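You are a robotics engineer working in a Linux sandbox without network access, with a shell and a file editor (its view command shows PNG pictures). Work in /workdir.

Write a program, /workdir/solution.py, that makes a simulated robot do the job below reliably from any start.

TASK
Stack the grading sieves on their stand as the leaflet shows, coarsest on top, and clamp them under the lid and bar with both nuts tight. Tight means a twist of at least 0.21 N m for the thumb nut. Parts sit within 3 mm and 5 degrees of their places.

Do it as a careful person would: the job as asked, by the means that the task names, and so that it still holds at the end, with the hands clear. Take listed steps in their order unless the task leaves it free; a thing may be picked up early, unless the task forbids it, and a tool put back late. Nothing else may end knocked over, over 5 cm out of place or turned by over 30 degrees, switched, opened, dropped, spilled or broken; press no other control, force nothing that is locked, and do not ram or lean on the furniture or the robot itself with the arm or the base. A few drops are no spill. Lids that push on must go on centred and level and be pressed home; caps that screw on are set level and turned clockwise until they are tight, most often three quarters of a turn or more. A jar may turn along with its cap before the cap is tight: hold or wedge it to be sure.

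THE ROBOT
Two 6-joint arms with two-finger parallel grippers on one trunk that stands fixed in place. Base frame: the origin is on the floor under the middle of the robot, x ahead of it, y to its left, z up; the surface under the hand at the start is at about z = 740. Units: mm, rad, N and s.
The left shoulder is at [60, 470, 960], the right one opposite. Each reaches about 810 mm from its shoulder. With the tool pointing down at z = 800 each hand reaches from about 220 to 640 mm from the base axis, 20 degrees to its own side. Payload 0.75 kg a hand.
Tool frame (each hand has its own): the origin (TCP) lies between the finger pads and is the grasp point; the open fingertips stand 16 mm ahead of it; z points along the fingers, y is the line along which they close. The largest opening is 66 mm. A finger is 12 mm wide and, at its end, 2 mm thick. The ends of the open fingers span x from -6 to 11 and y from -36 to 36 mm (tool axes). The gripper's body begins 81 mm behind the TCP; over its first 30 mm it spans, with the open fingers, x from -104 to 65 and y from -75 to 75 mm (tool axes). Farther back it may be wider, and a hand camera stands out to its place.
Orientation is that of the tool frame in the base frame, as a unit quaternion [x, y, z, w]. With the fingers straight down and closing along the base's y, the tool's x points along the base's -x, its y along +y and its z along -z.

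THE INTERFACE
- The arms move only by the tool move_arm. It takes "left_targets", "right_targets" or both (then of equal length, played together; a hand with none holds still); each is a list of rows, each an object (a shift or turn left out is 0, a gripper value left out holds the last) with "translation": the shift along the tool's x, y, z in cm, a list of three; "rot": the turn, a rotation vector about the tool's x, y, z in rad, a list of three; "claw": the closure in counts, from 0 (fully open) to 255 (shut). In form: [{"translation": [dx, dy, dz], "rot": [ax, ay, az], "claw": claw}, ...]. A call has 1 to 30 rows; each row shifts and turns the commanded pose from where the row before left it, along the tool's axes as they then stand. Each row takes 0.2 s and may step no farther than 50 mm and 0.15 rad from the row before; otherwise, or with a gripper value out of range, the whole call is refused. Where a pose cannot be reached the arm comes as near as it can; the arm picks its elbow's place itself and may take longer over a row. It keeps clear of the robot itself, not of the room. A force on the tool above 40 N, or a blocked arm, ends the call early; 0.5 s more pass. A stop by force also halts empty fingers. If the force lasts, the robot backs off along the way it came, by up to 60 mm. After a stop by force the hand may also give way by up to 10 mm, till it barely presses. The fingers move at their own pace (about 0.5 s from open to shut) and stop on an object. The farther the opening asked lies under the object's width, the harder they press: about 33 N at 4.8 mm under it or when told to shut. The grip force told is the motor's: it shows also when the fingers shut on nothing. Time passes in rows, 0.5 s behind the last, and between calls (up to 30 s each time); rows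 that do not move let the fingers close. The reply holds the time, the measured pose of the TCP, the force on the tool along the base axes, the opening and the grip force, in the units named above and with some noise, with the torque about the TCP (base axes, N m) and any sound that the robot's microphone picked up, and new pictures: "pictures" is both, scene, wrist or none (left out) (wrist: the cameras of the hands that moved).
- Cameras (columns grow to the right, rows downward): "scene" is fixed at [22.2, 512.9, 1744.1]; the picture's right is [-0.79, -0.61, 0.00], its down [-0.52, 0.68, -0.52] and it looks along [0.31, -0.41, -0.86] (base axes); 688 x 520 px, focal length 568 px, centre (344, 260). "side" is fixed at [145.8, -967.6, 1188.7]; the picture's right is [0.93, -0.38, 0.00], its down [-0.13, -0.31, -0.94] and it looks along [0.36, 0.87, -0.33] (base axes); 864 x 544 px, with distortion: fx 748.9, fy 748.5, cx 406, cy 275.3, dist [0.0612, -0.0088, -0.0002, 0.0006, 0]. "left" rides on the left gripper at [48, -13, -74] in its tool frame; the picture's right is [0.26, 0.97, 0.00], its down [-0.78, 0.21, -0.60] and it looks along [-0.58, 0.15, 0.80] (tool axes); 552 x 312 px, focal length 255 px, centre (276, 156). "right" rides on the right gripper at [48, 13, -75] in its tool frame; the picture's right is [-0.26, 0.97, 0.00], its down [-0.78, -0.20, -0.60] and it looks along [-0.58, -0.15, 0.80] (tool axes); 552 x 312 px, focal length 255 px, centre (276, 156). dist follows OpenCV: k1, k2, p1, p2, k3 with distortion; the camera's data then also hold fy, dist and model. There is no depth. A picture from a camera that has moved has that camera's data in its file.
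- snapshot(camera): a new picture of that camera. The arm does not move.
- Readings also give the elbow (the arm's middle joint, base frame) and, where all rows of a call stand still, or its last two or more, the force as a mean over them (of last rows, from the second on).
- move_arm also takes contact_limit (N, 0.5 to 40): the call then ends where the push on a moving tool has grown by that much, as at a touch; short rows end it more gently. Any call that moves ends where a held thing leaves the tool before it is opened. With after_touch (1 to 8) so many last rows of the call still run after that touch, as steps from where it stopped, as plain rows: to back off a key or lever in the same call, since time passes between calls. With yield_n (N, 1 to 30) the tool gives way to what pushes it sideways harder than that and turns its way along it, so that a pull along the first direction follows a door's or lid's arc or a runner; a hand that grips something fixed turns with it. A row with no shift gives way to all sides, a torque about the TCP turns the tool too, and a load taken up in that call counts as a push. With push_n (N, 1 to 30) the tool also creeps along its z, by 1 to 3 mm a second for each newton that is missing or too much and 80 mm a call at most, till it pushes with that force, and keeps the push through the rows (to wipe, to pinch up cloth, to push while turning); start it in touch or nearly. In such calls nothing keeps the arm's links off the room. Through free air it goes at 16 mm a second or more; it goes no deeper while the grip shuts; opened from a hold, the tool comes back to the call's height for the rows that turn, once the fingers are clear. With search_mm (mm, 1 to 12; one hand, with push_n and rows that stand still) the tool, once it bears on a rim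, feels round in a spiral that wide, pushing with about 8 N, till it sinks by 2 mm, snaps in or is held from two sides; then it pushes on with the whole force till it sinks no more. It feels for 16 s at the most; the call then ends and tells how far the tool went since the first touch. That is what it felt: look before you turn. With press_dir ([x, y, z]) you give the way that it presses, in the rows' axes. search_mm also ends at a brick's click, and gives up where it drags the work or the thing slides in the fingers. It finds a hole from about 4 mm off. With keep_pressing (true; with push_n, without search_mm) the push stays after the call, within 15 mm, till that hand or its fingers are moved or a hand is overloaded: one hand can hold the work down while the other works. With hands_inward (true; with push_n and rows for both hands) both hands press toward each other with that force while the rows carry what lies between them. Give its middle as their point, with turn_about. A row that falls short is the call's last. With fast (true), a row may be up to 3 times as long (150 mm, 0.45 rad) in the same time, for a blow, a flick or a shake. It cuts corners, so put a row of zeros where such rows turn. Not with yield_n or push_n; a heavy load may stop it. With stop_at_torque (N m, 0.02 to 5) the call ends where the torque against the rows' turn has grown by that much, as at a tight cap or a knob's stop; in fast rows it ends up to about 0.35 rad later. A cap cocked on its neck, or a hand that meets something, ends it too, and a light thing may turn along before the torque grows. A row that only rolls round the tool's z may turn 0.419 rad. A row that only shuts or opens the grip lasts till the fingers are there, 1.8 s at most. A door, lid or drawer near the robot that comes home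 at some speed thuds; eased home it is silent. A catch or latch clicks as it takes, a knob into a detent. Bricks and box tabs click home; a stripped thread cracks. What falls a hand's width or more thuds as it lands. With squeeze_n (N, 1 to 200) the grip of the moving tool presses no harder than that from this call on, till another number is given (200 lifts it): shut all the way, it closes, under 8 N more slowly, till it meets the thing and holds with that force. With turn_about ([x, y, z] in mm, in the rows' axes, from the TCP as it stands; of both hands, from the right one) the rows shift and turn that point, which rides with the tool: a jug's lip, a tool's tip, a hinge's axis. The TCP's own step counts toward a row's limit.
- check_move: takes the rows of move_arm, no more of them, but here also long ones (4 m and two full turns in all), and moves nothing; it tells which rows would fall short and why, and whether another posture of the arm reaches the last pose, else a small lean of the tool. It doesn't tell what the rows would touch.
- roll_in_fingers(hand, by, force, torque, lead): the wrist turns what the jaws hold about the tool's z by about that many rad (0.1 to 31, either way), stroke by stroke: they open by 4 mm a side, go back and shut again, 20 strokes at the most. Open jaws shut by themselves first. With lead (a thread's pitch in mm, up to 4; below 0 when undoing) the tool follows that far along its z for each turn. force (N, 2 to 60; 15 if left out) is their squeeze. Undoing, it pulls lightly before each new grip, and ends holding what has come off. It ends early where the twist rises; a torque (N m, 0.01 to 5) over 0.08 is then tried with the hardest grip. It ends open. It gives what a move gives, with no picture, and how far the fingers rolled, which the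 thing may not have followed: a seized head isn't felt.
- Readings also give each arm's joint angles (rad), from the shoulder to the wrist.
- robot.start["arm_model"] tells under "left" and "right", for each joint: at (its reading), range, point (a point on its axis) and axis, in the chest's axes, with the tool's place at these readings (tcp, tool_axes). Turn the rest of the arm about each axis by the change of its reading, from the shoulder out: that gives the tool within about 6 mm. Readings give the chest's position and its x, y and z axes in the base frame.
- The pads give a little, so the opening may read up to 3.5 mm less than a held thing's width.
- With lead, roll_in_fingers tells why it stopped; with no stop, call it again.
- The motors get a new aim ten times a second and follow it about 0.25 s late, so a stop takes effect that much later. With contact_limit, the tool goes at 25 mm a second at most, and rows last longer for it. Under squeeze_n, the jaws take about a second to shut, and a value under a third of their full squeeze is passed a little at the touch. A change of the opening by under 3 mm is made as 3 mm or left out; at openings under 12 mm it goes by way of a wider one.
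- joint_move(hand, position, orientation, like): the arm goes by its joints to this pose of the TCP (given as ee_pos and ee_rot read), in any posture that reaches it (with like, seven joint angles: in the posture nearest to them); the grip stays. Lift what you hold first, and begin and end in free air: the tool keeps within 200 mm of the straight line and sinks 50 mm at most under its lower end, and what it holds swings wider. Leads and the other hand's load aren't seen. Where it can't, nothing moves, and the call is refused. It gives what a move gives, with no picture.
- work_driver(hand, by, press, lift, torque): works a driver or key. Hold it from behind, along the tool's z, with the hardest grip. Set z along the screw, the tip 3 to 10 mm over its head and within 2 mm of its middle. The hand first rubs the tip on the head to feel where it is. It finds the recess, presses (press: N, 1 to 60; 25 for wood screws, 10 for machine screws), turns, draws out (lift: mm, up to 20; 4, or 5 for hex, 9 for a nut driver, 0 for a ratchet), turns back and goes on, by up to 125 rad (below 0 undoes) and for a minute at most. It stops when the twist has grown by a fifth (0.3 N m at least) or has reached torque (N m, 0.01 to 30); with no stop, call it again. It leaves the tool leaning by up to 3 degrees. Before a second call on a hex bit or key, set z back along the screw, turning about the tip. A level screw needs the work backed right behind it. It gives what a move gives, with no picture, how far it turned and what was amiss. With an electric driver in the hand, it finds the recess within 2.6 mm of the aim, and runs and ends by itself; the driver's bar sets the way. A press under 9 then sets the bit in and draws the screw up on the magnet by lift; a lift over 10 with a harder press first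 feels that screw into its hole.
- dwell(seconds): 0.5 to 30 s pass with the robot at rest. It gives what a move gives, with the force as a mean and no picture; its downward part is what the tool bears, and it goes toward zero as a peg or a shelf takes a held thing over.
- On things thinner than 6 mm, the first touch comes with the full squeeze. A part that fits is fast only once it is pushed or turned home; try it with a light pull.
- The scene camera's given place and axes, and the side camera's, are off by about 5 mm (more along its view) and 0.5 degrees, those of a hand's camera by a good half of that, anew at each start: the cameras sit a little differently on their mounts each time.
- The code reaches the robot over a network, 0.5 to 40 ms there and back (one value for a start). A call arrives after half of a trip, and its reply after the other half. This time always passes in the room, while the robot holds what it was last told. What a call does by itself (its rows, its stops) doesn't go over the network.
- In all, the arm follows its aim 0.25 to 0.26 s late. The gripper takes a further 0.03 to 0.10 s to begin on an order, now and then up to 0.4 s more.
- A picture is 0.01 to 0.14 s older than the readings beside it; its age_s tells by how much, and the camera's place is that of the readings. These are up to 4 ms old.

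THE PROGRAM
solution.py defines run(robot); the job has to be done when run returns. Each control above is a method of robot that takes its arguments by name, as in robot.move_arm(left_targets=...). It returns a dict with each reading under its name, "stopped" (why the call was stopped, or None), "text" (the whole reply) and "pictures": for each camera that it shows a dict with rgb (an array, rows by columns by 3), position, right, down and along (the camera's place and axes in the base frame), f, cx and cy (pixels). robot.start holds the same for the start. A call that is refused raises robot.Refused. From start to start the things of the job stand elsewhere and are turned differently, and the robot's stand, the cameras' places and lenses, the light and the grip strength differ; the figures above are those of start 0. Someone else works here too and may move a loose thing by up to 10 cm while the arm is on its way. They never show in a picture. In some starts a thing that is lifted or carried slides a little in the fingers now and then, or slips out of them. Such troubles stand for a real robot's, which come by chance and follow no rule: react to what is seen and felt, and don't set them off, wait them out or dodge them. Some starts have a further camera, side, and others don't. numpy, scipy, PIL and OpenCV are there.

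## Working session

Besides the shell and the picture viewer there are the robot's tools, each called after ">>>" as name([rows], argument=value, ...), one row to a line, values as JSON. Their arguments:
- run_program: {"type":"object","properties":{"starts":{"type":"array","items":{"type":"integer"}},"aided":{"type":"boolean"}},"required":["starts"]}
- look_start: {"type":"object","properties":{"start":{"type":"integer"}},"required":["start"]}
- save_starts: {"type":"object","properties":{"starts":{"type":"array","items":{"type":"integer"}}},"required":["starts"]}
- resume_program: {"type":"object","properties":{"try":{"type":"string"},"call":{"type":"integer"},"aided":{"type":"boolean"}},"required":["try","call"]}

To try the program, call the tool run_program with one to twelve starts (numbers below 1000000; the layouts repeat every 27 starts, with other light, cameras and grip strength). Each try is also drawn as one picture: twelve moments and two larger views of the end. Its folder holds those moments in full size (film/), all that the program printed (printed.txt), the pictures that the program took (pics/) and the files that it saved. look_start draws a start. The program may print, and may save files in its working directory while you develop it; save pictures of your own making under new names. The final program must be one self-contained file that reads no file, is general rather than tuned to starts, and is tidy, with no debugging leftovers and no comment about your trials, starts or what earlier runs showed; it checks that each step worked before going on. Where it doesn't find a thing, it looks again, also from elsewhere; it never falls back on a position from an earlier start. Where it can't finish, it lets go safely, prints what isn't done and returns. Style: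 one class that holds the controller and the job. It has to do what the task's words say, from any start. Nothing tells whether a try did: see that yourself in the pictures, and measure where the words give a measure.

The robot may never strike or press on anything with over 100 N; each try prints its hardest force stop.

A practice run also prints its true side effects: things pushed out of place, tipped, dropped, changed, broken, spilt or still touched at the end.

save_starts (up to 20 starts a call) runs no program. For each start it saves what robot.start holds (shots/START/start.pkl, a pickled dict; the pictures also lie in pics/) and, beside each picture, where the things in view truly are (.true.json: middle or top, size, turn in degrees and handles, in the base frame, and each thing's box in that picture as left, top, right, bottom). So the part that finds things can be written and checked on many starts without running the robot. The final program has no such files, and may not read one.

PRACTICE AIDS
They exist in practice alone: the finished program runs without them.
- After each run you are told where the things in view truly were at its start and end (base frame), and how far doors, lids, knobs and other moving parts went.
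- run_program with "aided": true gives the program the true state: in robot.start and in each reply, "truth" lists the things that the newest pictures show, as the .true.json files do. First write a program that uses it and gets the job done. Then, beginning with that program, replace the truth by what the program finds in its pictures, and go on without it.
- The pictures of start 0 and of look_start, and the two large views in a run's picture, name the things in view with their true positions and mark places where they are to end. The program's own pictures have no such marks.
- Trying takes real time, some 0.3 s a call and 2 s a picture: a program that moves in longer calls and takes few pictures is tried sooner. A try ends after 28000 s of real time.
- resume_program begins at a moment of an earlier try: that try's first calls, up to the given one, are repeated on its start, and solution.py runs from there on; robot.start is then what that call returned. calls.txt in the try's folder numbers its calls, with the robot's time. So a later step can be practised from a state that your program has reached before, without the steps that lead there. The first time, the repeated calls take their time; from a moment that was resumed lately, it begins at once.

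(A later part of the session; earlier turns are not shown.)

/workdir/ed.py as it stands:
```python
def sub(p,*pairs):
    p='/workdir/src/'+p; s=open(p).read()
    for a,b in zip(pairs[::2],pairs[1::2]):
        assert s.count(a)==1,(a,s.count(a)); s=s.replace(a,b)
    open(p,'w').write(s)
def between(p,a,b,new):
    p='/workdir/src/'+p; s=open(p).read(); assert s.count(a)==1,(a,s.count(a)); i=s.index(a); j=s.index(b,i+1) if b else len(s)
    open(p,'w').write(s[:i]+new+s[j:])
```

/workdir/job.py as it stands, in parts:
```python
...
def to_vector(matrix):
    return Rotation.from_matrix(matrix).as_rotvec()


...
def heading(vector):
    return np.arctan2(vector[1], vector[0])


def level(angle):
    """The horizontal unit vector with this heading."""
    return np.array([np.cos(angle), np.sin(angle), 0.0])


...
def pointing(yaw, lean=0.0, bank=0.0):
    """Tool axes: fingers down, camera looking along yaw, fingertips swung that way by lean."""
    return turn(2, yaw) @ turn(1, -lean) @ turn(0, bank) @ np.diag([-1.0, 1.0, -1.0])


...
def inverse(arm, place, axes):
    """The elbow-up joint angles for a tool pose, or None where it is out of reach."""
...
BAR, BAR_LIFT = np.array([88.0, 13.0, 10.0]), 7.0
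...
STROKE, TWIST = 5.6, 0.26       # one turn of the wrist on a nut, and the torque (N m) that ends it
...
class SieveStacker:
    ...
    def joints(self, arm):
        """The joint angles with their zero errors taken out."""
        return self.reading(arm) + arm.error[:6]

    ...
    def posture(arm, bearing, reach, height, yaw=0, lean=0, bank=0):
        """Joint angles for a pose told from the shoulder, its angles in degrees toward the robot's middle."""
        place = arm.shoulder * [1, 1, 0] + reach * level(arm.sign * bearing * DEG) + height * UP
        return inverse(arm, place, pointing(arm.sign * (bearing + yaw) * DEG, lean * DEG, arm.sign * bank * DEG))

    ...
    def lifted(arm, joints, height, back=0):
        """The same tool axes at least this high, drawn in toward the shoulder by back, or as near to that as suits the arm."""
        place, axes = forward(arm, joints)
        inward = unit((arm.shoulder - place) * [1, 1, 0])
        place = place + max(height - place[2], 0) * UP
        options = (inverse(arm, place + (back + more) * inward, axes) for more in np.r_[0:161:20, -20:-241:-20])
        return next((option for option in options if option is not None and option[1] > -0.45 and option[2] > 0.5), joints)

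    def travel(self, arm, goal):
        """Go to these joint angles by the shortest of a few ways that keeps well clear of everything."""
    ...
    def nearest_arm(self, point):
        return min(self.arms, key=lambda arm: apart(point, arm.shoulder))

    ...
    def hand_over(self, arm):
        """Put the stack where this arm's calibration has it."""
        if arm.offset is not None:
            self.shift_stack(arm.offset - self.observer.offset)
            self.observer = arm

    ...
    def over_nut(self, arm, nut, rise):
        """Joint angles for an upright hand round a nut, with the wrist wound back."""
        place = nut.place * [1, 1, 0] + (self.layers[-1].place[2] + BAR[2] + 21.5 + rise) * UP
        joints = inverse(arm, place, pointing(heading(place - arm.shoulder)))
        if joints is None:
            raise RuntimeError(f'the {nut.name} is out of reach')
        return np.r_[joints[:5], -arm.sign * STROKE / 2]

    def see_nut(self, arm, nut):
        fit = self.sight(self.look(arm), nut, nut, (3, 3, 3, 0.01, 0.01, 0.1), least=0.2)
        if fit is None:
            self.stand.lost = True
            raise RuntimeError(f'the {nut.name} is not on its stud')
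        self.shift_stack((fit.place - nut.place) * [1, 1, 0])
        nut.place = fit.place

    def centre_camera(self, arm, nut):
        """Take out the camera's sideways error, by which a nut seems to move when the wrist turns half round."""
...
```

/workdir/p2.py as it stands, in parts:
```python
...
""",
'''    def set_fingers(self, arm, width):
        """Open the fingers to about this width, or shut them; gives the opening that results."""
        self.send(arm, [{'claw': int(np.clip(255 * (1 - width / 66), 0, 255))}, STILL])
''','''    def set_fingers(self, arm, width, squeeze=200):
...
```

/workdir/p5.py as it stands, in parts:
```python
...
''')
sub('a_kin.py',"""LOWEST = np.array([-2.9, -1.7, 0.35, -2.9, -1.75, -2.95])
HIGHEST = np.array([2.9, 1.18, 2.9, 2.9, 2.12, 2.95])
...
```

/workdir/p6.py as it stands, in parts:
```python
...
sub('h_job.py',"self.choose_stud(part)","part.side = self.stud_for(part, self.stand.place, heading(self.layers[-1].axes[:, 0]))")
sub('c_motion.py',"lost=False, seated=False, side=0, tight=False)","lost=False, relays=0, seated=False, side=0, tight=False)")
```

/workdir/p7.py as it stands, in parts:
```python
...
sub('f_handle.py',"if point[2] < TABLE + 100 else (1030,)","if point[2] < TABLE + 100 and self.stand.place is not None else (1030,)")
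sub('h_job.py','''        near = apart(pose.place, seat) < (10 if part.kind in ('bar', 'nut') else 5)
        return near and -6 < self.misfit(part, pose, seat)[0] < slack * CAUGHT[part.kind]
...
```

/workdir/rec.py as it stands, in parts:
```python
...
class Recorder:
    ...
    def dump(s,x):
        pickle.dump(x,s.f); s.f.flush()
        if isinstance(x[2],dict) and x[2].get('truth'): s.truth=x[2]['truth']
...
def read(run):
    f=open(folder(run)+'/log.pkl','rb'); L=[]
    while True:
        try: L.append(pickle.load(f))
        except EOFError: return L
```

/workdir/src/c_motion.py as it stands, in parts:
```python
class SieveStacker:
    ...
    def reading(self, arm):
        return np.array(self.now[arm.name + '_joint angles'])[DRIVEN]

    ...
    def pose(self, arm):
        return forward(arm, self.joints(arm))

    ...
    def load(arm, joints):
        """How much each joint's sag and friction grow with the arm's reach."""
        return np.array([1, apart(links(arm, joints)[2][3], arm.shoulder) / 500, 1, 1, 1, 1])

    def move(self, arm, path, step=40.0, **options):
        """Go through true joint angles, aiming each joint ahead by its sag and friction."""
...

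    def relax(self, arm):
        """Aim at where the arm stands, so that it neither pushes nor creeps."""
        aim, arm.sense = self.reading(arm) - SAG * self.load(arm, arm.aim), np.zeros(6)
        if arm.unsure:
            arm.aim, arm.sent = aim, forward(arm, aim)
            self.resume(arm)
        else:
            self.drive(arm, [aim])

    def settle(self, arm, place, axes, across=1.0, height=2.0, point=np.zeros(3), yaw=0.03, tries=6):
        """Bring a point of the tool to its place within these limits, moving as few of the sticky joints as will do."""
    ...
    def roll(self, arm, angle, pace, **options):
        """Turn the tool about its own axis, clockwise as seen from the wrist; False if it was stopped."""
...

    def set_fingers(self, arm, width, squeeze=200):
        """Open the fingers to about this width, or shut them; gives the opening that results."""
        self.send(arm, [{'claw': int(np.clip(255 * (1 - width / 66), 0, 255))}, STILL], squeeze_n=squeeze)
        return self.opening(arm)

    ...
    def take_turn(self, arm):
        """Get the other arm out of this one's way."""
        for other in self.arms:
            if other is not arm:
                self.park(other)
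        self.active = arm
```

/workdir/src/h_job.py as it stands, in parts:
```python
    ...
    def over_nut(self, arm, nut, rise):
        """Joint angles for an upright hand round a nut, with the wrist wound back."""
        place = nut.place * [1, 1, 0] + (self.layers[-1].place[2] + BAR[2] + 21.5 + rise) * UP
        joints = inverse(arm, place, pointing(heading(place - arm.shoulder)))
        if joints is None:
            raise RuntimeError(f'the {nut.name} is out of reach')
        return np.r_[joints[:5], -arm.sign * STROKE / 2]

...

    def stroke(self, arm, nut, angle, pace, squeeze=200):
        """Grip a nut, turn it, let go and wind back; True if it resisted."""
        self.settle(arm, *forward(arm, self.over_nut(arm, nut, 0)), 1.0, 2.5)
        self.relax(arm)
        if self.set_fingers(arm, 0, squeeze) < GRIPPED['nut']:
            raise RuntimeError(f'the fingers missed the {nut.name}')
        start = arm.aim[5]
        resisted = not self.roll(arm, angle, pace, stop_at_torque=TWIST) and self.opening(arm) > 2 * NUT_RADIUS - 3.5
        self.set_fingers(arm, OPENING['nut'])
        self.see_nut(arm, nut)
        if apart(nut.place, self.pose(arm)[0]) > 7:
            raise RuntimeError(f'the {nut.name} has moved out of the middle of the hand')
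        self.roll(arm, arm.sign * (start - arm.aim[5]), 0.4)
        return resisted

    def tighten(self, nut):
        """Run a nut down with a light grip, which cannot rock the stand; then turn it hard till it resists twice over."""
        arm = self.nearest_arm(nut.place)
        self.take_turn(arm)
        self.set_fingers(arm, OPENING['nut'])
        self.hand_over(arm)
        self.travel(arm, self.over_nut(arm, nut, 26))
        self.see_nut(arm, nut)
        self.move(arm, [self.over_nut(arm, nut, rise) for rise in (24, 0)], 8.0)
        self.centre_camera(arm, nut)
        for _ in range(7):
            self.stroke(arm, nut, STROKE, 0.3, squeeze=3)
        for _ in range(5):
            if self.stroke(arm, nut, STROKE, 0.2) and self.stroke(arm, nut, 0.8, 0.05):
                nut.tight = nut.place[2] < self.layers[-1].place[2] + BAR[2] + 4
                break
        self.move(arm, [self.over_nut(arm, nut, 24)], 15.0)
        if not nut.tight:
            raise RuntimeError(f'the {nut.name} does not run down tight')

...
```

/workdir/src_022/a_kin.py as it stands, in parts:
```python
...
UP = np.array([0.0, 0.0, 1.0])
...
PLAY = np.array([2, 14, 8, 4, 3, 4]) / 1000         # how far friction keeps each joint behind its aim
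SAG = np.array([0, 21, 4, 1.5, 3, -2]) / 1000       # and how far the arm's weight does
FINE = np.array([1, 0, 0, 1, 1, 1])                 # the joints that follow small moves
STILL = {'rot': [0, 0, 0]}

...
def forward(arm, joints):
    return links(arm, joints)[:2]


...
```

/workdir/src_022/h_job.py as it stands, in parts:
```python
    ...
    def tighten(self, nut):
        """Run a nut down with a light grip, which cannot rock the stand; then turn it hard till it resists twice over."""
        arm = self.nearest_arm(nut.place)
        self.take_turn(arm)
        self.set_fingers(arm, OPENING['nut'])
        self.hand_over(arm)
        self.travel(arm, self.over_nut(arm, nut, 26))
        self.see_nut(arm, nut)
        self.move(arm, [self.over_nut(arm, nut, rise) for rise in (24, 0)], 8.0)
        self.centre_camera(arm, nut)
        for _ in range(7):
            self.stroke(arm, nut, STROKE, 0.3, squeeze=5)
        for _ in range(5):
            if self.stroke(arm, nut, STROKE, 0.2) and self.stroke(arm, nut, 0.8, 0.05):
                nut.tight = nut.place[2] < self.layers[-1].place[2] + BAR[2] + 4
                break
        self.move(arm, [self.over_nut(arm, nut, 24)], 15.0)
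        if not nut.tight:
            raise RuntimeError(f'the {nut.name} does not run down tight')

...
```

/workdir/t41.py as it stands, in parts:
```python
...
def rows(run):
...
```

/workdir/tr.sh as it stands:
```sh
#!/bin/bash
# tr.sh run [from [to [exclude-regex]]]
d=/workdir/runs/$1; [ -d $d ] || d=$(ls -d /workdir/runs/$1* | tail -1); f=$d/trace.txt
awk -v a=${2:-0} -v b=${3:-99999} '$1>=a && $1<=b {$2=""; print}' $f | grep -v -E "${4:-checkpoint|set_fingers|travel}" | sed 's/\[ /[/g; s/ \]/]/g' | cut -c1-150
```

```bash
cd /workdir && python - <<'E'
import t41,numpy as np,glob,os
np.set_printoptions(precision=1,suppress=True,linewidth=200)
for d in sorted(glob.glob('runs/0[01]*')+glob.glob('runs/02[01]*')):
    if not os.path.exists(d+'/log.pkl'): continue
    try: S=t41.rows(d[5:])
    except Exception as e: print(d,'err',e); continue
    if S:
        print(d,len(S))
        for a in S:
            if a['turn']>1.5: print('  ',a['n'],a['sq'],'turn%.1f slip%d'%(a['turn'],a['slip']),'close',a['close'],'hand',a['hand'],'open',a['opened'],a['stand'],a['tilt'],a['z'],a['stop'][:14])
E
```

```text
runs/003_start0 err too many values to unpack (expected 3)
runs/004_start9 err too many values to unpack (expected 3)
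runs/005_start9 err too many values to unpack (expected 3)
runs/007_start9 err too many values to unpack (expected 3)
runs/008_start9 err too many values to unpack (expected 3)
runs/010_start9 err too many values to unpack (expected 3)
runs/011_start9 err too many values to unpack (expected 3)
runs/013_start0 err too many values to unpack (expected 3)
runs/021_start10 48
   669 None turn5.6 slip0 close [-0.6  0.4 -0.6] hand [-0.8  0.8  2.7] open [-0.3 -0.3  0.2] [0. 0.] 0 961.0 
   674 None turn5.6 slip0 close [-0.4  0.3  0.5] hand [-1.6  0.7  0.6] open [ 1.6 -1.1  0.2] [0. 0.] 0 960.0 
   684 None turn5.6 slip0 close [0.3 0.1 0.4] hand [0.1 0.4 2.6] open [-0.5 -0.1 -1. ] [0. 0.] 0 962.0 
   690 None turn5.6 slip0 close [-0.8  0.2 -0.6] hand [-0.6  0.7  0.4] open [-0.5 -1.2  0.3] [0. 0.] 0 959.0 
   697 None turn5.6 slip0 close [0.5 0.2 0. ] hand [-1.9  1.6  0.5] open [ 2.  -1.9 -0.2] [0. 0.] 0 959.0 
   703 None turn5.6 slip0 close [-0.5 -0.5  0. ] hand [-1.4  1.5  1.4] open [-0.2 -0.5  0. ] [0. 0.] 0 960.0 
   710 None turn5.6 slip0 close [-0.4  1.3  0. ] hand [-1.6  0.7  0.6] open [-0.1 -0.4  0. ] [0. 0.] 0 959.0 
   715 None turn5.6 slip0 close [ 0.2 -0.1  0. ] hand [-1.   1.   0.6] open [-0.1 -0.7  0.7] [0. 0.] 0 959.0 
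   725 None turn5.6 slip0 close [-0.6  1.   0. ] hand [-0.8  1.2  0.3] open [ 1.8 -1.3  0.4] [0. 0.] 0 959.0 
   731 None turn5.6 slip0 close [-1.4  0.3  0.3] hand [-0.9  0.5  0.7] open [ 0.   0.  -0.1] [0. 0.] 0 960.0 
   737 None turn5.6 slip0 close [-0.3  0.1 -0.1] hand [-2.1  1.7  0.5] open [ 1.  -2.6  0.2] [0. 0.] 0 960.0 
   745 None turn5.6 slip0 close [ 0.3 -0.4  0.3] hand [-1.   0.1  2. ] open [-0.3 -0.5  0.3] [0. 0.] 0 961.0 
   757 None turn5.6 slip0 close [-0.9  0.7  0.6] hand [-1.   1.3  3.8] open [ 0.  -1.  -0.1] [0. 0.] 0 963.0 
   764 None turn5.6 slip0 close [-0.3  0.1 -0.1] hand [-0.9  1.2  2.2] open [ 0.  -0.4  0.2] [0. 0.] 0 961.0 
   770 None turn5.6 slip0 close [ 0.4  0.6 -0.2] hand [-2.5  0.6  0.3] open [ 0.3 -0.1  0.2] [0. 0.] 0 959.0 
   777 None turn5.6 slip0 close [ 0.9  1.  -0.1] hand [-2.7  1.5  0.2] open [ 2.2 -2.4 -0.4] [0. 0.] 0 959.0 
   784 None turn5.6 slip0 close [-0.3  1.   3.6] hand [-0.9  1.2 -1.4] open [-0.4 -0.7  0.1] [0. 0.] 0 960.0 
   790 None turn5.6 slip0 close [-0.1  0.1 -0.7] hand [-1.4  0.4  0.6] open [-0.5 -0.9  0. ] [0. 0.] 0 959.0 
   796 None turn5.6 slip0 close [-0.4  1.3 -0.1] hand [-1.5  1.3  0.9] open [-0.4 -0.4 -0.4] [0. 0.] 0 960.0 
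   803 None turn5.6 slip0 close [ 0.4  0.6 -0.4] hand [-1.5  0.6  0.3] open [0.2 0.5 0. ] [0. 0.] 0 959.0 
   813 None turn5.6 slip0 close [ 0.  -0.4 -2.5] hand [-1.6  1.   0.9] open [ 0.  -0.5  0. ] [0. 0.] 0 960.0 
   820 None turn5.6 slip0 close [-0.3  0.3  0.2] hand [-0.1  1.   1.5] open [-0.5 -0.5  0.2] [0. 0.] 0 960.0 
   830 None turn5.6 slip0 close [-0.9  0.3 -0.3] hand [-1.6  1.2  0.6] open [-0.8 -0.8  0.4] [0. 0.] 0 960.0 
   840 None turn5.6 slip0 close [-2.3  0.9  0.4] hand [-0.6 -0.1  0.8] open [0.1 0.2 0.1] [0. 0.] 0 960.0 
   855 None turn5.6 slip0 close [-0.8 -0.4 -0.1] hand [-1.5  0.7  0.4] open [-0.8 -0.7  0.6] [0. 0.] 0 959.0 
   861 None turn5.6 slip0 close [ 0.2 -0.1  0.1] hand [-1.9  1.   1.8] open [-0.7 -0.8  0.1] [0. 0.] 0 960.0 
   870 None turn5.6 slip0 close [-0.1 -0.2 -2.5] hand [-1.4  0.5  1.1] open [ 0.1  0.  -0.1] [0. 0.] 0 960.0 
   879 None turn5.6 slip0 close [-0.4 -0.3 -2.1] hand [-2.2  1.1  0.4] open [0.2 0.1 0. ] [0. 0.] 0 959.0 
   888 None turn5.6 slip0 close [ 0.5 -0.3 -0.7] hand [-1.5  0.1  0.7] open [-0.4 -0.5  0.3] [0. 0.] 0 959.0 
   896 None turn5.6 slip0 close [0.  0.7 0.8] hand [0.  0.7 2. ] open [ 0.  -0.8  0.1] [0. 0.] 0 961.0 
   904 None turn5.6 slip0 close [-0.3  0.5  1.2] hand [-1.3  1.7  0. ] open [ 0.1 -0.1  0.2] [0. 0.] 0 960.0 
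   913 None turn5.6 slip0 close [-0.5  0.5  1.3] hand [-1.   1.3  1.7] open [1.2 0.1 0.1] [0. 0.] 0 961.0 
   919 None turn5.6 slip0 close [-0.1 -0.1 -1.7] hand [-1.7  1.1 -0.3] open [-0.3 -0.8  0.1] [0. 0.] 0 959.0 
   926 None turn5.6 slip0 close [ 0.1  0.3 -0.4] hand [-2.   1.4 -0.1] open [ 0.  -0.4  0.1] [0. 0.] 0 959.0 
   932 None turn5.6 slip0 close [0.  0.2 2.4] hand [-1.1  1.2 -0.8] open [ 0.5  0.5 -0.2] [0. 0.] 0 960.0 
   938 None turn5.6 slip0 close [ 0.2 -0.1 -0.5] hand [-2.6  1.2  0.4] open [-0.3 -0.7  0.2] [0. 0.] 0 959.0 
   949 None turn5.6 slip0 close [-0.7  0.6 -0.3] hand [-0.9  0.6  2.3] open [ 0.4 -0.1 -0.6] [0. 0.] 0 961.0 
   956 None turn5.6 slip0 close [0.  0.1 0.1] hand [-1.7  1.   3.1] open [-0.6 -0.5 -0.1] [0. 0.] 0 962.0 
   963 None turn5.6 slip0 close [-1.1  0.4 -1.6] hand [-0.9  0.7  0.1] open [-0.7 -0.8  0.2] [0. 0.] 0 959.0 
   972 None turn5.6 slip0 close [-1.2  1.  -0.2] hand [-1.2  0.8  0.3] open [ 2.4 -1.5 -0.2] [0. 0.] 0 959.0 
   979 None turn5.6 slip0 close [ 1.   1.1 -0.2] hand [-2.   0.8  0.3] open [-0.6 -0.9  0.3] [0. 0.] 0 959.0 
   985 None turn5.6 slip0 close [ 0.  -0.1 -0.1] hand [-2.   1.5  1.3] open [ 2.4 -2.2 -0.9] [0. 0.] 0 960.0 
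   996 None turn5.6 slip0 close [-1.1  1.3  0.3] hand [-0.3  0.7  1.2] open [0.4 0.2 0. ] [0. 0.] 0 961.0 
   1006 None turn5.6 slip0 close [-0.1  0.2  0.1] hand [-0.8  1.3 -0.1] open [-0.5 -1.1  0.1] [1. 0.] 0 959.0 
   1013 None turn5.6 slip0 close [0.1 1.2 1.9] hand [-1.8  1.1 -0.8] open [ 1.3 -0.6  0.3] [0. 0.] 0 960.0 
   1020 None turn5.6 slip0 close [ 1.4 -0.4  2.1] hand [-1.2  1.6  0.5] open [-0.3 -0.7  0.2] [0. 0.] 0 961.0 
   1027 None turn5.6 slip0 close [-0.3  0.7  0.3] hand [-0.7  1.3  0.3] open [-0.4 -0.8 -0.1] [0. 0.] 0 959.0 
   1035 None turn5.6 slip0 close [-0.3  0.4  2.6] hand [-0.5  1.4  1.9] open [ 0.1 -0.3  0.4] [0. 0.] 0 963.0 
runs/021_start5 8
   549 None turn5.6 slip0 close [ 0.4  0.2 -0.5] hand [ 0.1  1.  -0.7] open [ 0.  -0.1  0.2] [0. 1.] 0 965.0 
   556 None turn5.6 slip2 close [-0.5 -0.2  0. ] hand [ 2.7  1.3 -0.5] open [-2.2 -0.9  0. ] [2. 0.] 0 964.0 
   562 None turn5.6 slip0 close [ 0.9  0.3 -0.4] hand [ 3.1  0.9 -1.2] open [-2.1 -1.7 -1.6] [1. 1.] 0 963.0 
   569 None turn5.6 slip-2 close [-0.1  0.1  0.7] hand [ 4.8  1.5 -0.7] open [-3.5 -2.4 -0.1] [2. 0.] 0 962.0 
   576 None turn5.6 slip0 close [1.  0.5 0.2] hand [ 4.5  1.9 -0.2] open [-3.3 -2.8  0.4] [3. 1.] 0 961.0 
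   585 None turn5.6 slip2 close [0.1 0.  0. ] hand [ 6.3  1.6 -1.2] open [-3.5 -1.9 -0.6] [2. 1.] 0 959.0 
   593 None turn4.6 slip-3 close [-0.1  0.2 -0.1] hand [ 4.3  4.  -1.2] open [-2.6 -2.4  0.4] [2. 1.] 0 959.0 ): the torque 
```

```bash
cd /workdir && python - <<'E'
from ed import *
sub('c_motion.py',
'''    def relax(self, arm):
        """Aim at where the arm stands, so that it neither pushes nor creeps."""
        aim, arm.sense = self.reading(arm) - SAG * self.load(arm, arm.aim), np.zeros(6)
''','''    def relax(self, arm, weight=0.0):
        """Aim at where the arm stands, so that it neither pushes nor creeps; with weight, its shoulder bears down a little."""
        aim, arm.sense = self.reading(arm) - (SAG - weight * PLAY * SHOULDER) * self.load(arm, arm.aim), np.zeros(6)
''')
sub('a_kin.py',"STILL = {","SHOULDER = np.array([0, 1, 0, 0, 0, 0])             # the joint that raises and lowers the whole arm\nSTILL = {")
E
python build.py; ls runs/023_start23/state_* runs/023_start28/state_* runs/023_start29/state_* | sed 's/.*start//; s/state_//; s/.pkl//' | tr '\n' ' '; grep -n " tighten" runs/023_start28/trace.txt runs/023_start29/trace.txt | head; cat > exp_stroke.py <<'E'
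import numpy as np
def do(job,m,variants=('B','A','B','C','A')):
    nut=[n for n in job.nuts if n.seated and not n.tight][0]; self=job
    arm = self.nearest_arm(nut.place)
    self.take_turn(arm); self.set_fingers(arm, 55); self.hand_over(arm)
    self.travel(arm, self.over_nut(arm, nut, 26)); self.see_nut(arm, nut)
    self.move(arm, [self.over_nut(arm, nut, rise) for rise in (24, 0)], 8.0)
    self.centre_camera(arm, nut)
    def T(name): return min([t for t in job.now['truth'] if name in t['name']],key=lambda t:np.linalg.norm(t['centre']-nut.place))
    P=lambda: self.pose(arm)[0]
    def stroke(v,sign=1):
        if sign<0: self.roll(arm,5.6,0.4)
        goal=m.forward(arm, self.over_nut(arm, nut, 0))
        if sign>0: self.settle(arm, *goal, 0.8, 2.5)
        self.relax(arm); p0=P(); s0=T('stand')
        self.set_fingers(arm,0,12 if v=='C' else 200); p1=P()
        if v in 'BC': self.relax(arm,1.3)
        start=arm.aim[5]; p2=P(); ps=[]; tl=[]
        for k in range(2):
            self.roll(arm,sign*2.8,0.25,stop_at_torque=0.26); ps.append(P()-p2); tl.append(T('stand')['tilt'])
        if v in 'BC': self.relax(arm)
        p3=P(); self.set_fingers(arm,55); p4=P()
        self.see_nut(arm,nut)
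        if sign>0: self.roll(arm,arm.sign*(start-arm.aim[5]),0.4)
        s=T('stand')
        print(v if sign>0 else '-','off',p0-goal[0],'close',p1-p0,'press',p2-p1,'turn',*ps,'open',p4-p3,tl,np.array(s['centre'][:2])-s0['centre'][:2],s['yaw']-s0['yaw'],T('nut')['centre'][2])
    for i,v in enumerate(variants):
        for k in range(5): stroke(v)
        if i<len(variants)-1:
            for k in range(5): stroke('A',-1)
E
cat > solution.py <<'E'
import sys; sys.path.insert(0,'/workdir')
import rec, exp_stroke
def run(robot): rec.run(robot, exp_stroke.do, resume=('023_start23',616))
E
```

```text
23/107 23/134 23/146 23/163 23/166 23/193 23/202 23/224 23/232 23/255 23/267 23/290 23/307 23/328 23/339 23/361 23/370 23/391 23/400 23/425 23/436 23/456 23/46 23/466 23/492 23/501 23/578 23/604 23/616 23/68 23/86 28/107 28/121 28/138 28/141 28/167 28/176 28/198 28/209 28/234 28/247 28/271 28/279 28/302 28/311 28/333 28/343 28/367 28/378 28/409 28/424 28/446 28/457 28/46 28/478 28/495 28/570 28/594 28/604 28/65 28/735 28/87 29/117 29/129 29/146 29/149 29/172 29/190 29/212 29/221 29/244 29/252 29/274 29/283 29/305 29/319 29/341 29/354 29/376 29/385 29/413 29/440 29/46 29/460 29/470 29/490 29/505 29/587 29/615 29/624 29/74 29/95 runs/023_start28/trace.txt:572: 495  844.7  tighten first nut
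runs/023_start28/trace.txt:637: 570  980.6  checkpoint tighten real 1539
runs/023_start28/trace.txt:686: 604 1031.8  tighten second nut
runs/023_start28/trace.txt:711: 627 1073.8  tighten second nut
runs/023_start28/trace.txt:730: 648 1111.5  tighten second nut
runs/023_start28/trace.txt:797: 735 1259.2  checkpoint tighten real 2043
runs/023_start29/trace.txt:602: 505  834.5  tighten second nut
runs/023_start29/trace.txt:668: 587  973.4  checkpoint tighten real 1576
runs/023_start29/trace.txt:717: 624 1034.1  tighten first nut
runs/023_start29/trace.txt:766: 684 1143.0  tighten first nut
```

>>> resume_program(try="023_start23", call=616, aided=true)

```text
start 23: the program ran to its end; ended at 1699 s after 405 calls; force stops 0; side effects: none; picture: runs/024_start23/film.png
truly, at the start (base frame, mm): sieve stand middle [519.0, 13.0, 854.0], turned -85.0 degrees; catch pan middle [522.0, -195.0, 762.0], turned 31.0 degrees; grading sieve middle [374.0, 364.0, 762.0], turned -98.0 degrees; grading sieve middle [430.0, -377.0, 762.0], turned -87.0 degrees; grading sieve middle [638.0, 449.0, 761.0], turned 8.0 degrees; grading sieve middle [342.0, 1.0, 754.0], turned 126.0 degrees; grading sieve middle [368.0, 156.0, 759.0], turned -172.0 degrees; grading sieve middle [560.0, 267.0, 762.0], turned -90.0 degrees; sieve lid middle [598.0, -404.0, 760.0], turned -152.0 degrees; clamp bar middle [326.0, -315.0, 760.0], turned -87.0 degrees; thumb nut middle [323.0, 272.0, 756.0], turned -29.0 degrees; thumb nut middle [518.0, 162.0, 748.0], turned -170.0 degrees; parts board middle [461.0, -307.0, 747.0], turned -87.0 degrees; parts board middle [460.0, 335.0, 744.0], turned -90.0 degrees; leaflet middle [746.0, 18.0, 873.0], turned -90.0 degrees
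truly, at the end (base frame, mm): sieve stand middle [425.0, 8.0, 854.0], turned -103.0 degrees; catch pan middle [426.0, 7.0, 774.0], turned 113.0 degrees; grading sieve middle [426.0, 7.0, 796.0], turned -93.0 degrees; grading sieve middle [427.0, 7.0, 818.0], turned 2.0 degrees; grading sieve middle [427.0, 7.0, 840.0], turned -13.0 degrees; grading sieve middle [427.0, 7.0, 862.0], turned 175.0 degrees; grading sieve middle [427.0, 7.0, 884.0], turned 41.0 degrees; grading sieve middle [426.0, 7.0, 906.0], turned -112.0 degrees; sieve lid middle [427.0, 7.0, 927.0], turned -74.0 degrees; clamp bar middle [426.0, 8.0, 946.0], turned -103.0 degrees; thumb nut middle [441.0, 78.0, 961.0], turned 152.0 degrees; thumb nut middle [409.0, -62.0, 959.0], turned -134.0 degrees; leaflet middle [746.0, 18.0, 873.0], turned -90.0 degrees; parts board middle [460.0, 335.0, 744.0], turned -90.0 degrees; parts board middle [461.0, -307.0, 747.0], turned -87.0 degrees
0. 0.] turn [-1.4  1.4 -0.5] [-0.4 -0.3  0.1] open [-0.3 -0.3 -0. ] [0, 0] [0. 0.] 0.0 965.0
- off [ 0.2 -1.7 -2.7] close [1.1 0.5 0. ] press [0. 0. 0.] turn [-2.1  2.1  0.1] [-1.3 -0.9  0.2] open [-0.3 -0.3 -0. ] [0, 0] [0. 0.] 0.0 966.0
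C off [-0.2  0.3  1.4] close [ 0.5 -0.5 -1.2] press [ 0.5 -0.6  0.6] turn [-0.8  2.5 -3.2] [ 0.7  0.1 -3.7] open [0.4 0.1 0. ] [0, 0] [0. 0.] 0.0 965.0
C off [ 0.3 -0.6 -1.8] close [-0.1 -0.1  0. ] press [-0.1  0.1 -0. ] turn [-0.   0.6 -2.1] [ 0.1  0.4 -3.7] open [2.2 0.9 0. ] [0, 0] [0. 0.] 0.0 964.0
C off [-1.  -0.3 -0.1] close [-0.1  0.4  0. ] press [0. 0. 0.] turn [ 0.6 -0.7 -1.2] [-0.1 -0.1 -2.1] open [ 0.8 -0.9 -0.3] [0, 0] [0. 0.] 0.0 963.0
C off [ 0.1 -1.  -2.8] close [-0.1  0.4  0. ] press [ 0.1 -0.1 -0.2] turn [-0.5  1.1 -2.5] [ 0.1  0.4 -3.1] open [ 1.7 -0.3 -0. ] [0, 0] [0. 0.] 0.0 962.0
C off [ 0.3 -1.2  5.7] close [ 0.3 -0.6 -0.1] press [-0.1  0.4 -0.6] turn [ 0.8  2.9 -2.2] [ 3.5  1.8 -2.8] open [ 0.3  0.2 -0.9] [0, 0] [2. 1.] -1.0 961.0
- off [ 1.5 -1.5  5. ] close [-0.   0.   0.6] press [0. 0. 0.] turn [-1.9  2.4 -0. ] [-0.9 -0.9  0.2] open [ 0.3  0.7 -0.6] [0, 0] [0. 0.] 0.0 962.0
- off [ 1.3 -1.8  6.7] close [0.4 0.4 0.6] press [0. 0. 0.] turn [-1.9  3.2  0.1] [-0.2 -1.   0.1] open [-0.6 -0.5  0.5] [0, 0] [0. 0.] 0.0 963.0
- off [ 2.  -2.   8.9] close [ 1.3 -0.  -0.9] press [0. 0. 0.] turn [ 2.2  7.8 -0.5] [ 2.1 -2.8  3. ] open [-0.9  1.5 -0.7] [0, 2] [5. 2.] -4.0 964.0
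- off [-5.9 -3.4 12.3] close [ 4.7  4.9 -0.4] press [0. 0. 0.] turn [ 1.4 -1.1  0.6] [ 0.9 -0.1 -0.6] open [-4.6 -4.8  1.2] [0, 0] [0. 0.] 0.0 965.0
- off [-5.9 -3.3 12.3] close [ 4.1  4.4 -0.6] press [0. 0. 0.] turn [ 2.1 -1.3  0.9] [1.  0.4 1.1] open [-5.4 -5.  -0.3] [0, 0] [0. 0.] 0.0 966.0
A off [ 0.2 -0.5  1.2] close [-0.1  0.1 -0. ] press [0. 0. 0.] turn [-1.   0.5  0.3] [-0.6  0.1 -0.1] open [0.5 0.  0.6] [0, 0] [0. 0.] 0.0 965.0
A off [ 0.  -0.4 -0.6] close [ 0.4 -0.1  0.3] press [0. 0. 0.] turn [-0.4  1.7 -0.4] [ 0.7  0.6 -1.1] open [-0.1  0.1 -0. ] [0, 0] [0. 0.] 0.0 964.0
A off [ 1.1  0.2 -1.8] close [-0.6  0.1 -0.9] press [0. 0. 0.] turn [-0.8 -0.  -0.2] [-0.5 -0.4 -0.9] open [0.7 0.2 0.6] [0, 0] [0. 0.] 0.0 963.0
A off [ 0.9 -0.2  1. ] close [-0.4  0.1 -0.6] press [0. 0. 0.] turn [-0.7  1.2 -0.6] [ 0.5  0.5 -1.1] open [0.3 0.3 0. ] [0, 0] [0. 1.] 0.0 962.0
A off [ 1.3 -0.5 -0.1] close [-1.5 -0.9 -0. ] press [0. 0. 0.] turn [-0.5  1.6 -0.1] [ 0.5  1.1 -0.2] open [ 0.7 -0.1 -1.5] [0, 0] [0. 0.] 0.0 961.0
real 1303 s cpu 10 s
```

```bash
cd /workdir; head -22 runs/024_start23/printed.txt | cut -c1-190
```

```text
B off [ 0.6  0.3 -2.1] close [-1.1  0.3  0.3] press [ 0.1 -0.1  0.1] turn [ 0.6 -1.3 -1. ] [ 0.4 -0.4 -1.6] open [ 1.1 -0.4 -0.6] [0, 0] [0. 0.] 0.0 965.0
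B off [ 1.   0.2 -1.8] close [-1.5 -0.  -0.5] press [0. 0. 0.] turn [ 0.3 -0.3 -1.1] [-0.  -0.6 -1.4] open [ 0.6 -0.6 -0.6] [0, 0] [1. 0.] 0.0 964.0
B off [ 0.  -0.9 -1. ] close [-0.3  0.3 -0. ] press [-0.1  0.1 -0.1] turn [-0.3  1.3 -1. ] [ 1.2  0.3 -2. ] open [ 1.  -0.5 -1.2] [0, 0] [0. 0.] 0.0 963.0
B off [ 1.4 -0.1 -1. ] close [-1.2 -0.9 -0. ] press [-0.2  0.2  0.4] turn [ 0.1  1.5 -1.1] [ 0.4  0.5 -2.6] open [0.6 0.5 0. ] [0, 0] [0. 0.] 0.0 962.0
B off [0.1 0.7 0.1] close [-0.4 -0.1  0.3] press [0. 0. 0.] turn [ 0.6 -1.3 -1.7] [ 0.  -0.  -2.7] open [0.3 0.3 0. ] [0, 0] [0. 0.] 0.0 961.0
- off [-0.1  0.4 -4.2] close [-0.5 -0.7  0. ] press [0. 0. 0.] turn [-0.5  0.1  0.5] [ 0.1 -0.4  1. ] open [-0.1  0.4  0. ] [0, 0] [0. 0.] 0.0 962.0
- off [ 0.6  0.1 -4.4] close [0.3 0.3 0.5] press [0. 0. 0.] turn [-0.7  0.7  0. ] [-0.8 -1.3  0.6] open [0.6 0.5 0. ] [0, 0] [0. 0.] 0.0 963.0
- off [ 0.8 -1.5 -4.1] close [0.2 0.4 0. ] press [0. 0. 0.] turn [-1.5  1.6 -0.1] [-0.4 -0.1  0.5] open [0.2 0.4 0. ] [0, 0] [0. 0.] 0.0 964.0
- off [-0.2 -0.4 -2.2] close [0.3 0.3 0. ] press [0. 0. 0.] turn [-0.9  1.   0.1] [ 0.1 -0.1 -0. ] open [ 0.3 -0.3  0. ] [0, 0] [0. 0.] 0.0 965.0
- off [ 1.1 -1.3 -1.5] close [ 0.2  0.6 -1.5] press [0. 0. 0.] turn [-2.7  1.6  0.6] [-0.9 -0.7  1.5] open [-0.   0.   0.6] [0, 0] [0. 0.] 0.0 966.0
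A off [ 0.7  0.  -1. ] close [-0.5 -1.  -0.6] press [0. 0. 0.] turn [0.3 0.9 0.7] [ 0.4  0.9 -0.6] open [-0.4  0.7  0.6] [0, 0] [0. 0.] 0.0 965.0
A off [ 0.5  0.4 -0.1] close [-0.9 -0.6  0.8] press [0. 0. 0.] turn [-0.3 -0.3 -1.1] [ 0.1 -0.1 -0.7] open [ 0.   0.6 -0. ] [0, 0] [0. 0.] 0.0 964.0
A off [0.2 0.4 1.1] close [-0.4  0.7 -0.6] press [0. 0. 0.] turn [ 0.7 -1.   0. ] [ 0.1 -0.4  0. ] open [0.1 0.1 0. ] [0, 0] [0. 0.] -1.0 963.0
A off [-0.3  0.4  0.5] close [0. 0. 0.] press [0. 0. 0.] turn [ 0.2 -0.8 -0.5] [-0.   0.  -0.5] open [ 0.5 -0.2 -1.6] [0, 0] [0. 0.] 0.0 962.0
A off [ 0.3 -0.  -0.4] close [-0.9 -0.6  0.3] press [0. 0. 0.] turn [-0.1  1.2 -0.4] [ 0.8  0.7 -1.1] open [ 0.6 -0.3 -0.3] [0, 0] [0. 0.] 0.0 961.0
- off [0.5 0.3 0.5] close [-0.7 -0.9  0. ] press [0. 0. 0.] turn [-0.9  1.  -0.5] [0.2 0.4 0.1] open [-0.  -0.6  0. ] [0, 0] [0. 0.] 0.0 962.0
- off [0.4 1.  1.2] close [-0.8 -0.7  0. ] press [0. 0. 0.] turn [-0.2  0.2  1.1] [-0.1 -0.1  0.5] open [0.1 0.1 0. ] [0, 0] [0. 0.] 0.0 963.0
- off [1.3 0.5 1.7] close [-1.1 -0.4 -0. ] press [0. 0. 0.] turn [0.3 0.3 0.6] [ 0.2 -0.2  1.7] open [-0.1 -0.2 -1.1] [0, 0] [0. 0.] 0.0 964.0
- off [ 0.7 -0.5  4.3] close [ 1.1  0.4 -0.6] press [0. 0. 0.] turn [-2.5  1.5  0.1] [-1.  -0.7  0.8] open [0. 0. 0.] [0, 0] [0. 0.] 0.0 965.0
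- off [ 0.5 -1.5  4.5] close [ 0.6  1.3 -0.8] press [0. 0. 0.] turn [-1.8  1.4  0.8] [-0.4 -0.9  2.8] open [-0.3 -0.2  0.6] [0, 0] [0. 0.] 0.0 966.0
B off [ 1.5 -0.7  0.1] close [-1.1 -1.  -0. ] press [ 0.3 -0.3  0. ] turn [-1.4  2.5 -1.7] [ 0.3  0.7 -2.2] open [0.7 0.6 0. ] [0, 0] [0. 0.] 0.0 965.0
B off [ 0.8 -0.4 -0.3] close [-0.8  0.1 -0. ] press [ 0.1 -0.2  0.5] turn [-1.   1.  -2.4] [-0.   0.  -2.3] open [ 0.7 -0.8 -0.6] [0, 0] [0. 0.] 0.0 964.0
```

```bash
cd /workdir && python - <<'E'
from ed import *
sub('c_motion.py',
'''    def relax(self, arm, weight=0.0):
        """Aim at where the arm stands, so that it neither pushes nor creeps; with weight, its shoulder bears down a little."""
        aim, arm.sense = self.reading(arm) - (SAG - weight * PLAY * SHOULDER) * self.load(arm, arm.aim), np.zeros(6)
''','''    def relax(self, arm):
        """Aim at where the arm stands, so that it neither pushes nor creeps."""
        aim, arm.sense = self.reading(arm) - SAG * self.load(arm, arm.aim), np.zeros(6)
''',
"def set_fingers(self, arm, width, squeeze=200):","def set_fingers(self, arm, width):",", STILL], squeeze_n=squeeze)",", STILL])")
sub('a_kin.py',"SHOULDER = np.array([0, 1, 0, 0, 0, 0])             # the joint that raises and lowers the whole arm\n","")
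sub('h_job.py',
"""        place = nut.place * [1, 1, 0] + (self.layers[-1].place[2] + BAR[2] + 21.5 + rise) * UP
""","""        place = np.r_[nut.place[:2], (nut.place[2] + self.layers[-1].place[2] + BAR[2]) / 2 + 21.5 + rise]
""",
"def stroke(self, arm, nut, angle, pace, squeeze=200):","def stroke(self, arm, nut, angle, pace):",
"1.0, 2.5)\n        self.relax(arm)\n        if self.set_fingers(arm, 0, squeeze)","1.0, 2.5, tries=12)\n        self.relax(arm)\n        if self.set_fingers(arm, 0)",
'''"""Run a nut down with a light grip, which cannot rock the stand; then turn it hard till it resists twice over."""''','''"""Turn a nut clockwise, stroke by stroke, till it resists twice over."""''',
"self.over_nut(arm, nut, 26))","self.over_nut(arm, nut, 22))",
"for rise in (24, 0)]","for rise in (20, 0)]",
"""        for _ in range(7):
            self.stroke(arm, nut, STROKE, 0.3, squeeze=5)
        for _ in range(5):
""".replace('squeeze=5','squeeze=3'),"""        for _ in range(12):
""")
E
python build.py; ./tr.sh 023_start25 355 375 'checkpoint'; grep -n '!!' runs/023_start25/trace.txt | cut -c1-130; echo; grep -n '!!\|STOPPED\|REFUSED' runs/023_start30/trace.txt | cut -c1-170
```

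```text
355  sight red [403.6 7.5 890.8] d[0.5 -0.7 0.9] t0.0 y-137.3 m0.63 s0.41 err[2.6 -0.5 -0.7] T0/-101.0
355  sight red [403.6 7.5 890.8] d[0.5 -0.7 0.9] t0.1 y-137.3 m0.64 s0.42 err[2.6 -0.5 -0.7] T0/-101.0
355  misfit red -0.3 [-0. -0. 0.] [1.7 0.4 -0.3]
356  mount lid
356  see_support lid plan(right lean 20 strain 1.3)
357  travel left [299.4 405.6 1039.5] miss [2.1 -0.3 0.5]
358  set_fingers right 66 -> 66.00
360  travel right [397.7 -89.1 1014.6] miss [1.6 0.6 2.4]
361  sight red [402.4 4.3 891.7] d[-1.4 0.2 0.6] t0.2 y-137.3 m0.65 s0.63 err[1.4 -3.7 0.2] T0/-101.0
361  sight studs [399.7 4.6 738.3] d[1.5 -2.8 -1.4] t0.1 y-93.3 m0.83 s0.83 err[1.7 -2.2 -1.2] T0/87.0
361  sight studs [399.7 4.9 738.2] d[1.5 -2.6 -1.5] t0.1 y-93.3 m0.83 s0.83 err[1.7 -2. -1.3] T0/87.0
361  sight studs [399.6 4.7 738.3] d[1.4 -2.8 -1.4] t0.1 y-93.3 m0.82 s0.82 err[1.6 -2.2 -1.2] T0/87.0
361  sight studs [399.7 4.5 738.4] d[1.7 1.1 -1.3] t0.1 y-93.3 m0.83 s0.83 err[1.7 -2.3 -1.1] T0/87.0
361  sight studs [399.6 4.3 738.5] d[1.6 0.9 -1.2] t0.1 y-93.3 m0.79 s0.79 err[1.6 -2.5 -1.] T0/87.0
361  sight studs [399.7 4.8 738.3] d[1.7 1.4 -1.4] t0.1 y-93.3 m0.84 s0.84 err[1.7 -2. -1.2] T0/87.0
362  travel right [332.4 5.1 975.9] miss [1.4 0.2 1.2]
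364  !! see_support RuntimeError('the right arm cannot reach that far')
364  recover
365  set_fingers right 66 -> 66.00
365  !! recover RuntimeError('the right arm cannot reach that far')
365  recover
366  set_fingers right 66 -> 66.00
366  !! recover RuntimeError('the right arm cannot reach that far')
366  recover
367  set_fingers right 66 -> 66.00
367  !! recover RuntimeError('the right arm cannot reach that far')
367  recover
368  set_fingers right 66 -> 66.00
368  !! recover RuntimeError('the right arm cannot reach that far')
368  recover
369  set_fingers right 66 -> 66.00
369  !! recover RuntimeError('the right arm cannot reach that far')
370  travel right [301.1 -405. 1040.] miss [0.4 -0.3 0.]
392: 364  632.3    !! see_support RuntimeError('the right arm cannot reach that far')
395: 365  633.3   !! recover RuntimeError('the right arm cannot reach that far')
398: 366  634.3   !! recover RuntimeError('the right arm cannot reach that far')
401: 367  635.2   !! recover RuntimeError('the right arm cannot reach that far')
404: 368  636.2   !! recover RuntimeError('the right arm cannot reach that far')
407: 369  637.1   !! recover RuntimeError('the right arm cannot reach that far')

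116: 143  285.2      !! grasp RuntimeError('the fingers met something at the first nut')
123: 146  293.1      REFUSED it found no way there; nothing moved
124: 146  293.1      !! travel Refused('it found no way there; nothing moved')
483: 444  801.2     !! travel RuntimeError('the right arm cannot reach that far')
489: 446  803.2     !! travel RuntimeError('the right arm cannot reach that far')
495: 448  805.2     !! travel RuntimeError('the right arm cannot reach that far')
501: 450  807.2     !! travel RuntimeError('the right arm cannot reach that far')
507: 452  809.3     !! travel RuntimeError('the right arm cannot reach that far')
```

```bash
cd /workdir && ./tr.sh 023_start30 130 152 'checkpoint'; ./tr.sh 023_start30 440 446 'checkpoint'; python - <<'E'
import rec
L=rec.read('023_start30')
for n in (142,143,144,145,146):
    nm,k,r=L[n]
    print(n,nm,k if nm!='move_arm' else {a:len(b) if isinstance(b,list) else b for a,b in k.items()}, r if isinstance(r,str) else [l for l in r['text'].split('\n') if 'right_' in l and ('pos' in l or 'joint' in l or 'ft_' in l) or 'reach' in l or 'stop' in l])
E
```

```text
130  set_fingers left 52 -> 51.70
131  see_stand left
132  set_fingers left 66 -> 65.70
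133  travel left [332.9 73.7 928.1] miss [0.5 -0.6 1.9]
134  sight stand [397.2 -12.6 737.4] d[0.9 5.6 -2.6] t0.3 y-1.6 m0.92 s0.86 err[-3.2 -4. -2.1] T0/179.0
134  shift first nut right
134  take first nut plan(right lean 0 strain 0.2)
135  travel left [301.3 405.7 1039.9] miss [0.2 -0.5 0.1]
136  set_fingers right 55.00 -> 55.00
138  travel right [235.2 63.2 840.2] miss [0.6 1. 1.5]
139  sight first nut [233.7 63.2 740.4] d[-2.1 -1.1 0.4] t0.0 y74.9 m0.88 s0.88 err[-4.3 -1.8 0.4] T0/46.0
139  sight first nut [232.5 62.5 742.1] d[-3.4 -1.8 -0.1] t4.2 y75.0 m0.88 s0.88 err[-5. -2.4 2.1] T0/46.0
141  sight first nut [234. 61.4 740.7] d[0.3 -1.8 0.7] t0.0 y74.9 m0.81 s0.81 err[-4. -3.6 0.7] T0/46.0
141  sight first nut [233.8 61.4 741.3] d[0.1 -1.8 0.9] t0.9 y74.9 m0.85 s0.85 err[-4.1 -3.7 1.3] T0/46.0
141  grasp first nut plan(right lean 0 strain 0.2) 45
142  settle True 1 miss [0.9 -0.2 -1.5] [-0.1 0.1 0.1] F [1. 3.1 3.]
143  !! grasp RuntimeError('the fingers met something at the first nut')
143  recover
144  set_fingers right 66 -> 65.90
144  draw_stand
144  shift first nut right
144  take first nut plan(right lean 0 strain 0.3)
145  set_fingers right 55.00 -> 54.90
146  REFUSED it found no way there; nothing moved
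146  !! travel Refused('it found no way there; nothing moved')
146  recover
147  set_fingers right 66 -> 65.80
148  settle True 0 miss [-1.3 -1.6 -2.] [-0.5 0.3 -0.2] F [0.5 0.8 -7.1]
148  draw_stand
148  shift first nut right
148  take first nut plan(right lean 0 strain 0.3)
149  set_fingers right 55.00 -> 54.90
150  travel right [234.3 63.8 844.1] miss [-0.2 -2.5 -3.9]
151  sight first nut [234.7 62.5 741.6] d[0.7 1.1 1.6] t0.0 y134.9 m0.88 s0.88 err[-3.3 -2.5 1.6] T0/46.0
151  sight first nut [233.6 65.1 740.6] d[-0.4 3.7 -0.2] t10.0 y135.2 m0.86 s0.86 err[-3.8 -1.2 0.4] T0/46.0
440  settle True 0 miss [-1.1 0.6 3.1] [-0.2 0.1 -0.] F [-0.2 -1.8 -5.4]
441  sight red [340.6 -13.4 890.7] d[0.2 0.1 -0.7] t0.2 y-62.0 m0.64 s0.45 err[-5.5 -3.4 -0.8] T0/-152.0
441  sight red [340.7 -13.4 890.7] d[0.4 0.1 -0.7] t0.6 y-62.0 m0.60 s0.42 err[-5.4 -3.5 -0.8] T0/-152.0
441  misfit red -0.9 [-0.1 -0.1 0.] [1.5 0.7 -1.1]
442  mount lid
442  see_support lid plan(right lean 0 strain 0.2)
443  travel left [299. 404.1 1039.3] miss [2.5 1.2 0.7]
444  set_fingers right 66 -> 66.00
444  !! travel RuntimeError('the right arm cannot reach that far')
444  recover
445  set_fingers right 66 -> 66.00
445  mount lid
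445  see_support lid plan(right lean 0 strain 0.2)
446  set_fingers right 66 -> 66.00
446  !! travel RuntimeError('the right arm cannot reach that far')
446  recover
142 move_arm {'right_targets': 1} ['right_ee_pos: [231.9, 68.4, 791.4]', 'right_ft_force: [1.0, 3.1, 3.0]', 'right_joint angles: [1.251, 0.923, 0.0, 0.995, 0.03, 1.183, -0.058]']
143 move_arm {'right_targets': 2} ['right_ee_pos: [231.9, 68.3, 791.1]', 'right_ft_force: [1.4, 3.3, 3.2]', 'right_joint angles: [1.251, 0.923, 0.0, 0.997, 0.03, 1.182, -0.058]', "right hand out of reach, approached as far as the arm can: row 1 (row 1: the arm would meet the robot's body; short by 14.0 mm and 0.0 rad)"]
144 move_arm {'right_targets': 2, 'squeeze_n': 200} ['right_ee_pos: [233.8, 68.2, 790.8]', 'right_ft_force: [1.9, 3.7, 2.5]', 'right_joint angles: [1.25, 0.923, 0.0, 0.997, 0.026, 1.178, -0.061]']
145 move_arm {'right_targets': 2, 'squeeze_n': 200} ['right_ee_pos: [233.6, 66.6, 789.5]', 'right_ft_force: [-2.9, -10.4, 1.6]', 'right_joint angles: [1.25, 0.925, 0.0, 1.0, 0.024, 1.182, -0.063]']
146 joint_move {'hand': 'right', 'position': [np.float64(231.9), np.float64(68.3), np.float64(791.1)], 'like': [np.float64(1.251), np.float64(0.923), np.float64(0.0), np.float64(0.997), np.float64(0.03), np.float64(1.182), np.float64(-0.058)], 'orientation': [np.float64(-0.6038218988059046), np.float64(0.7967649889872617), np.float64(0.021993512870413744), np.float64(0.008997346174260165)]} it found no way there; nothing moved
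```

```bash
cd /workdir && cat > exp_body.py <<'E'
import numpy as np,pickle
def do(job,m):
    arm=job.arms[1]; rng=np.random.default_rng(1); out=[]
    job.move(arm,[job.posture(arm,30,420,1000)]); job.move(job.arms[0],[job.lifted(job.arms[0],job.joints(job.arms[0]),1035),job.posture(job.arms[0],15,250,1040)])
    while len(out)<330:
        r,b,z=rng.uniform(150,280),rng.uniform(-70,35)*m.DEG,rng.choice([765,765,800,860,960])
        p=r*m.level(b)+z*m.UP; yaw=m.heading(p-arm.shoulder)+rng.uniform(-2.2,2.2); lean=rng.choice([0,0,-20,20])*m.DEG
        R=m.pointing(yaw,lean); q=m.inverse(arm,p,R); p1=p+130*m.level(b-0.3)+40*m.UP; q1=m.inverse(arm,p1,R)
        if q is None or q1 is None or q[4]<0.3 or q[2]<0.55 or q1[2]<0.55: continue
        rows=[]; cur=arm.sent
        for P,A in [m.forward(arm,(arm.aim+q1)/2),(p1,R),(p,R)]:
            rows.append({'translation':list(cur[1].T@(P-cur[0])/10),'rot':list(m.to_vector(cur[1].T@A))}); cur=P,A
        t=job.robot.robot.check_move(right_targets=rows)['text']
        out.append((p,yaw,lean,q,t))
    pickle.dump(out,open('/workdir/v/body.pkl','wb'))
    for o in out[:6]: print(o[0],o[4][:300])
E
cat > solution.py <<'E'
import sys; sys.path.insert(0,'/workdir')
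import rec, exp_body
def run(robot): rec.run(robot, exp_body.do)
E
```

```text
(no output)
```

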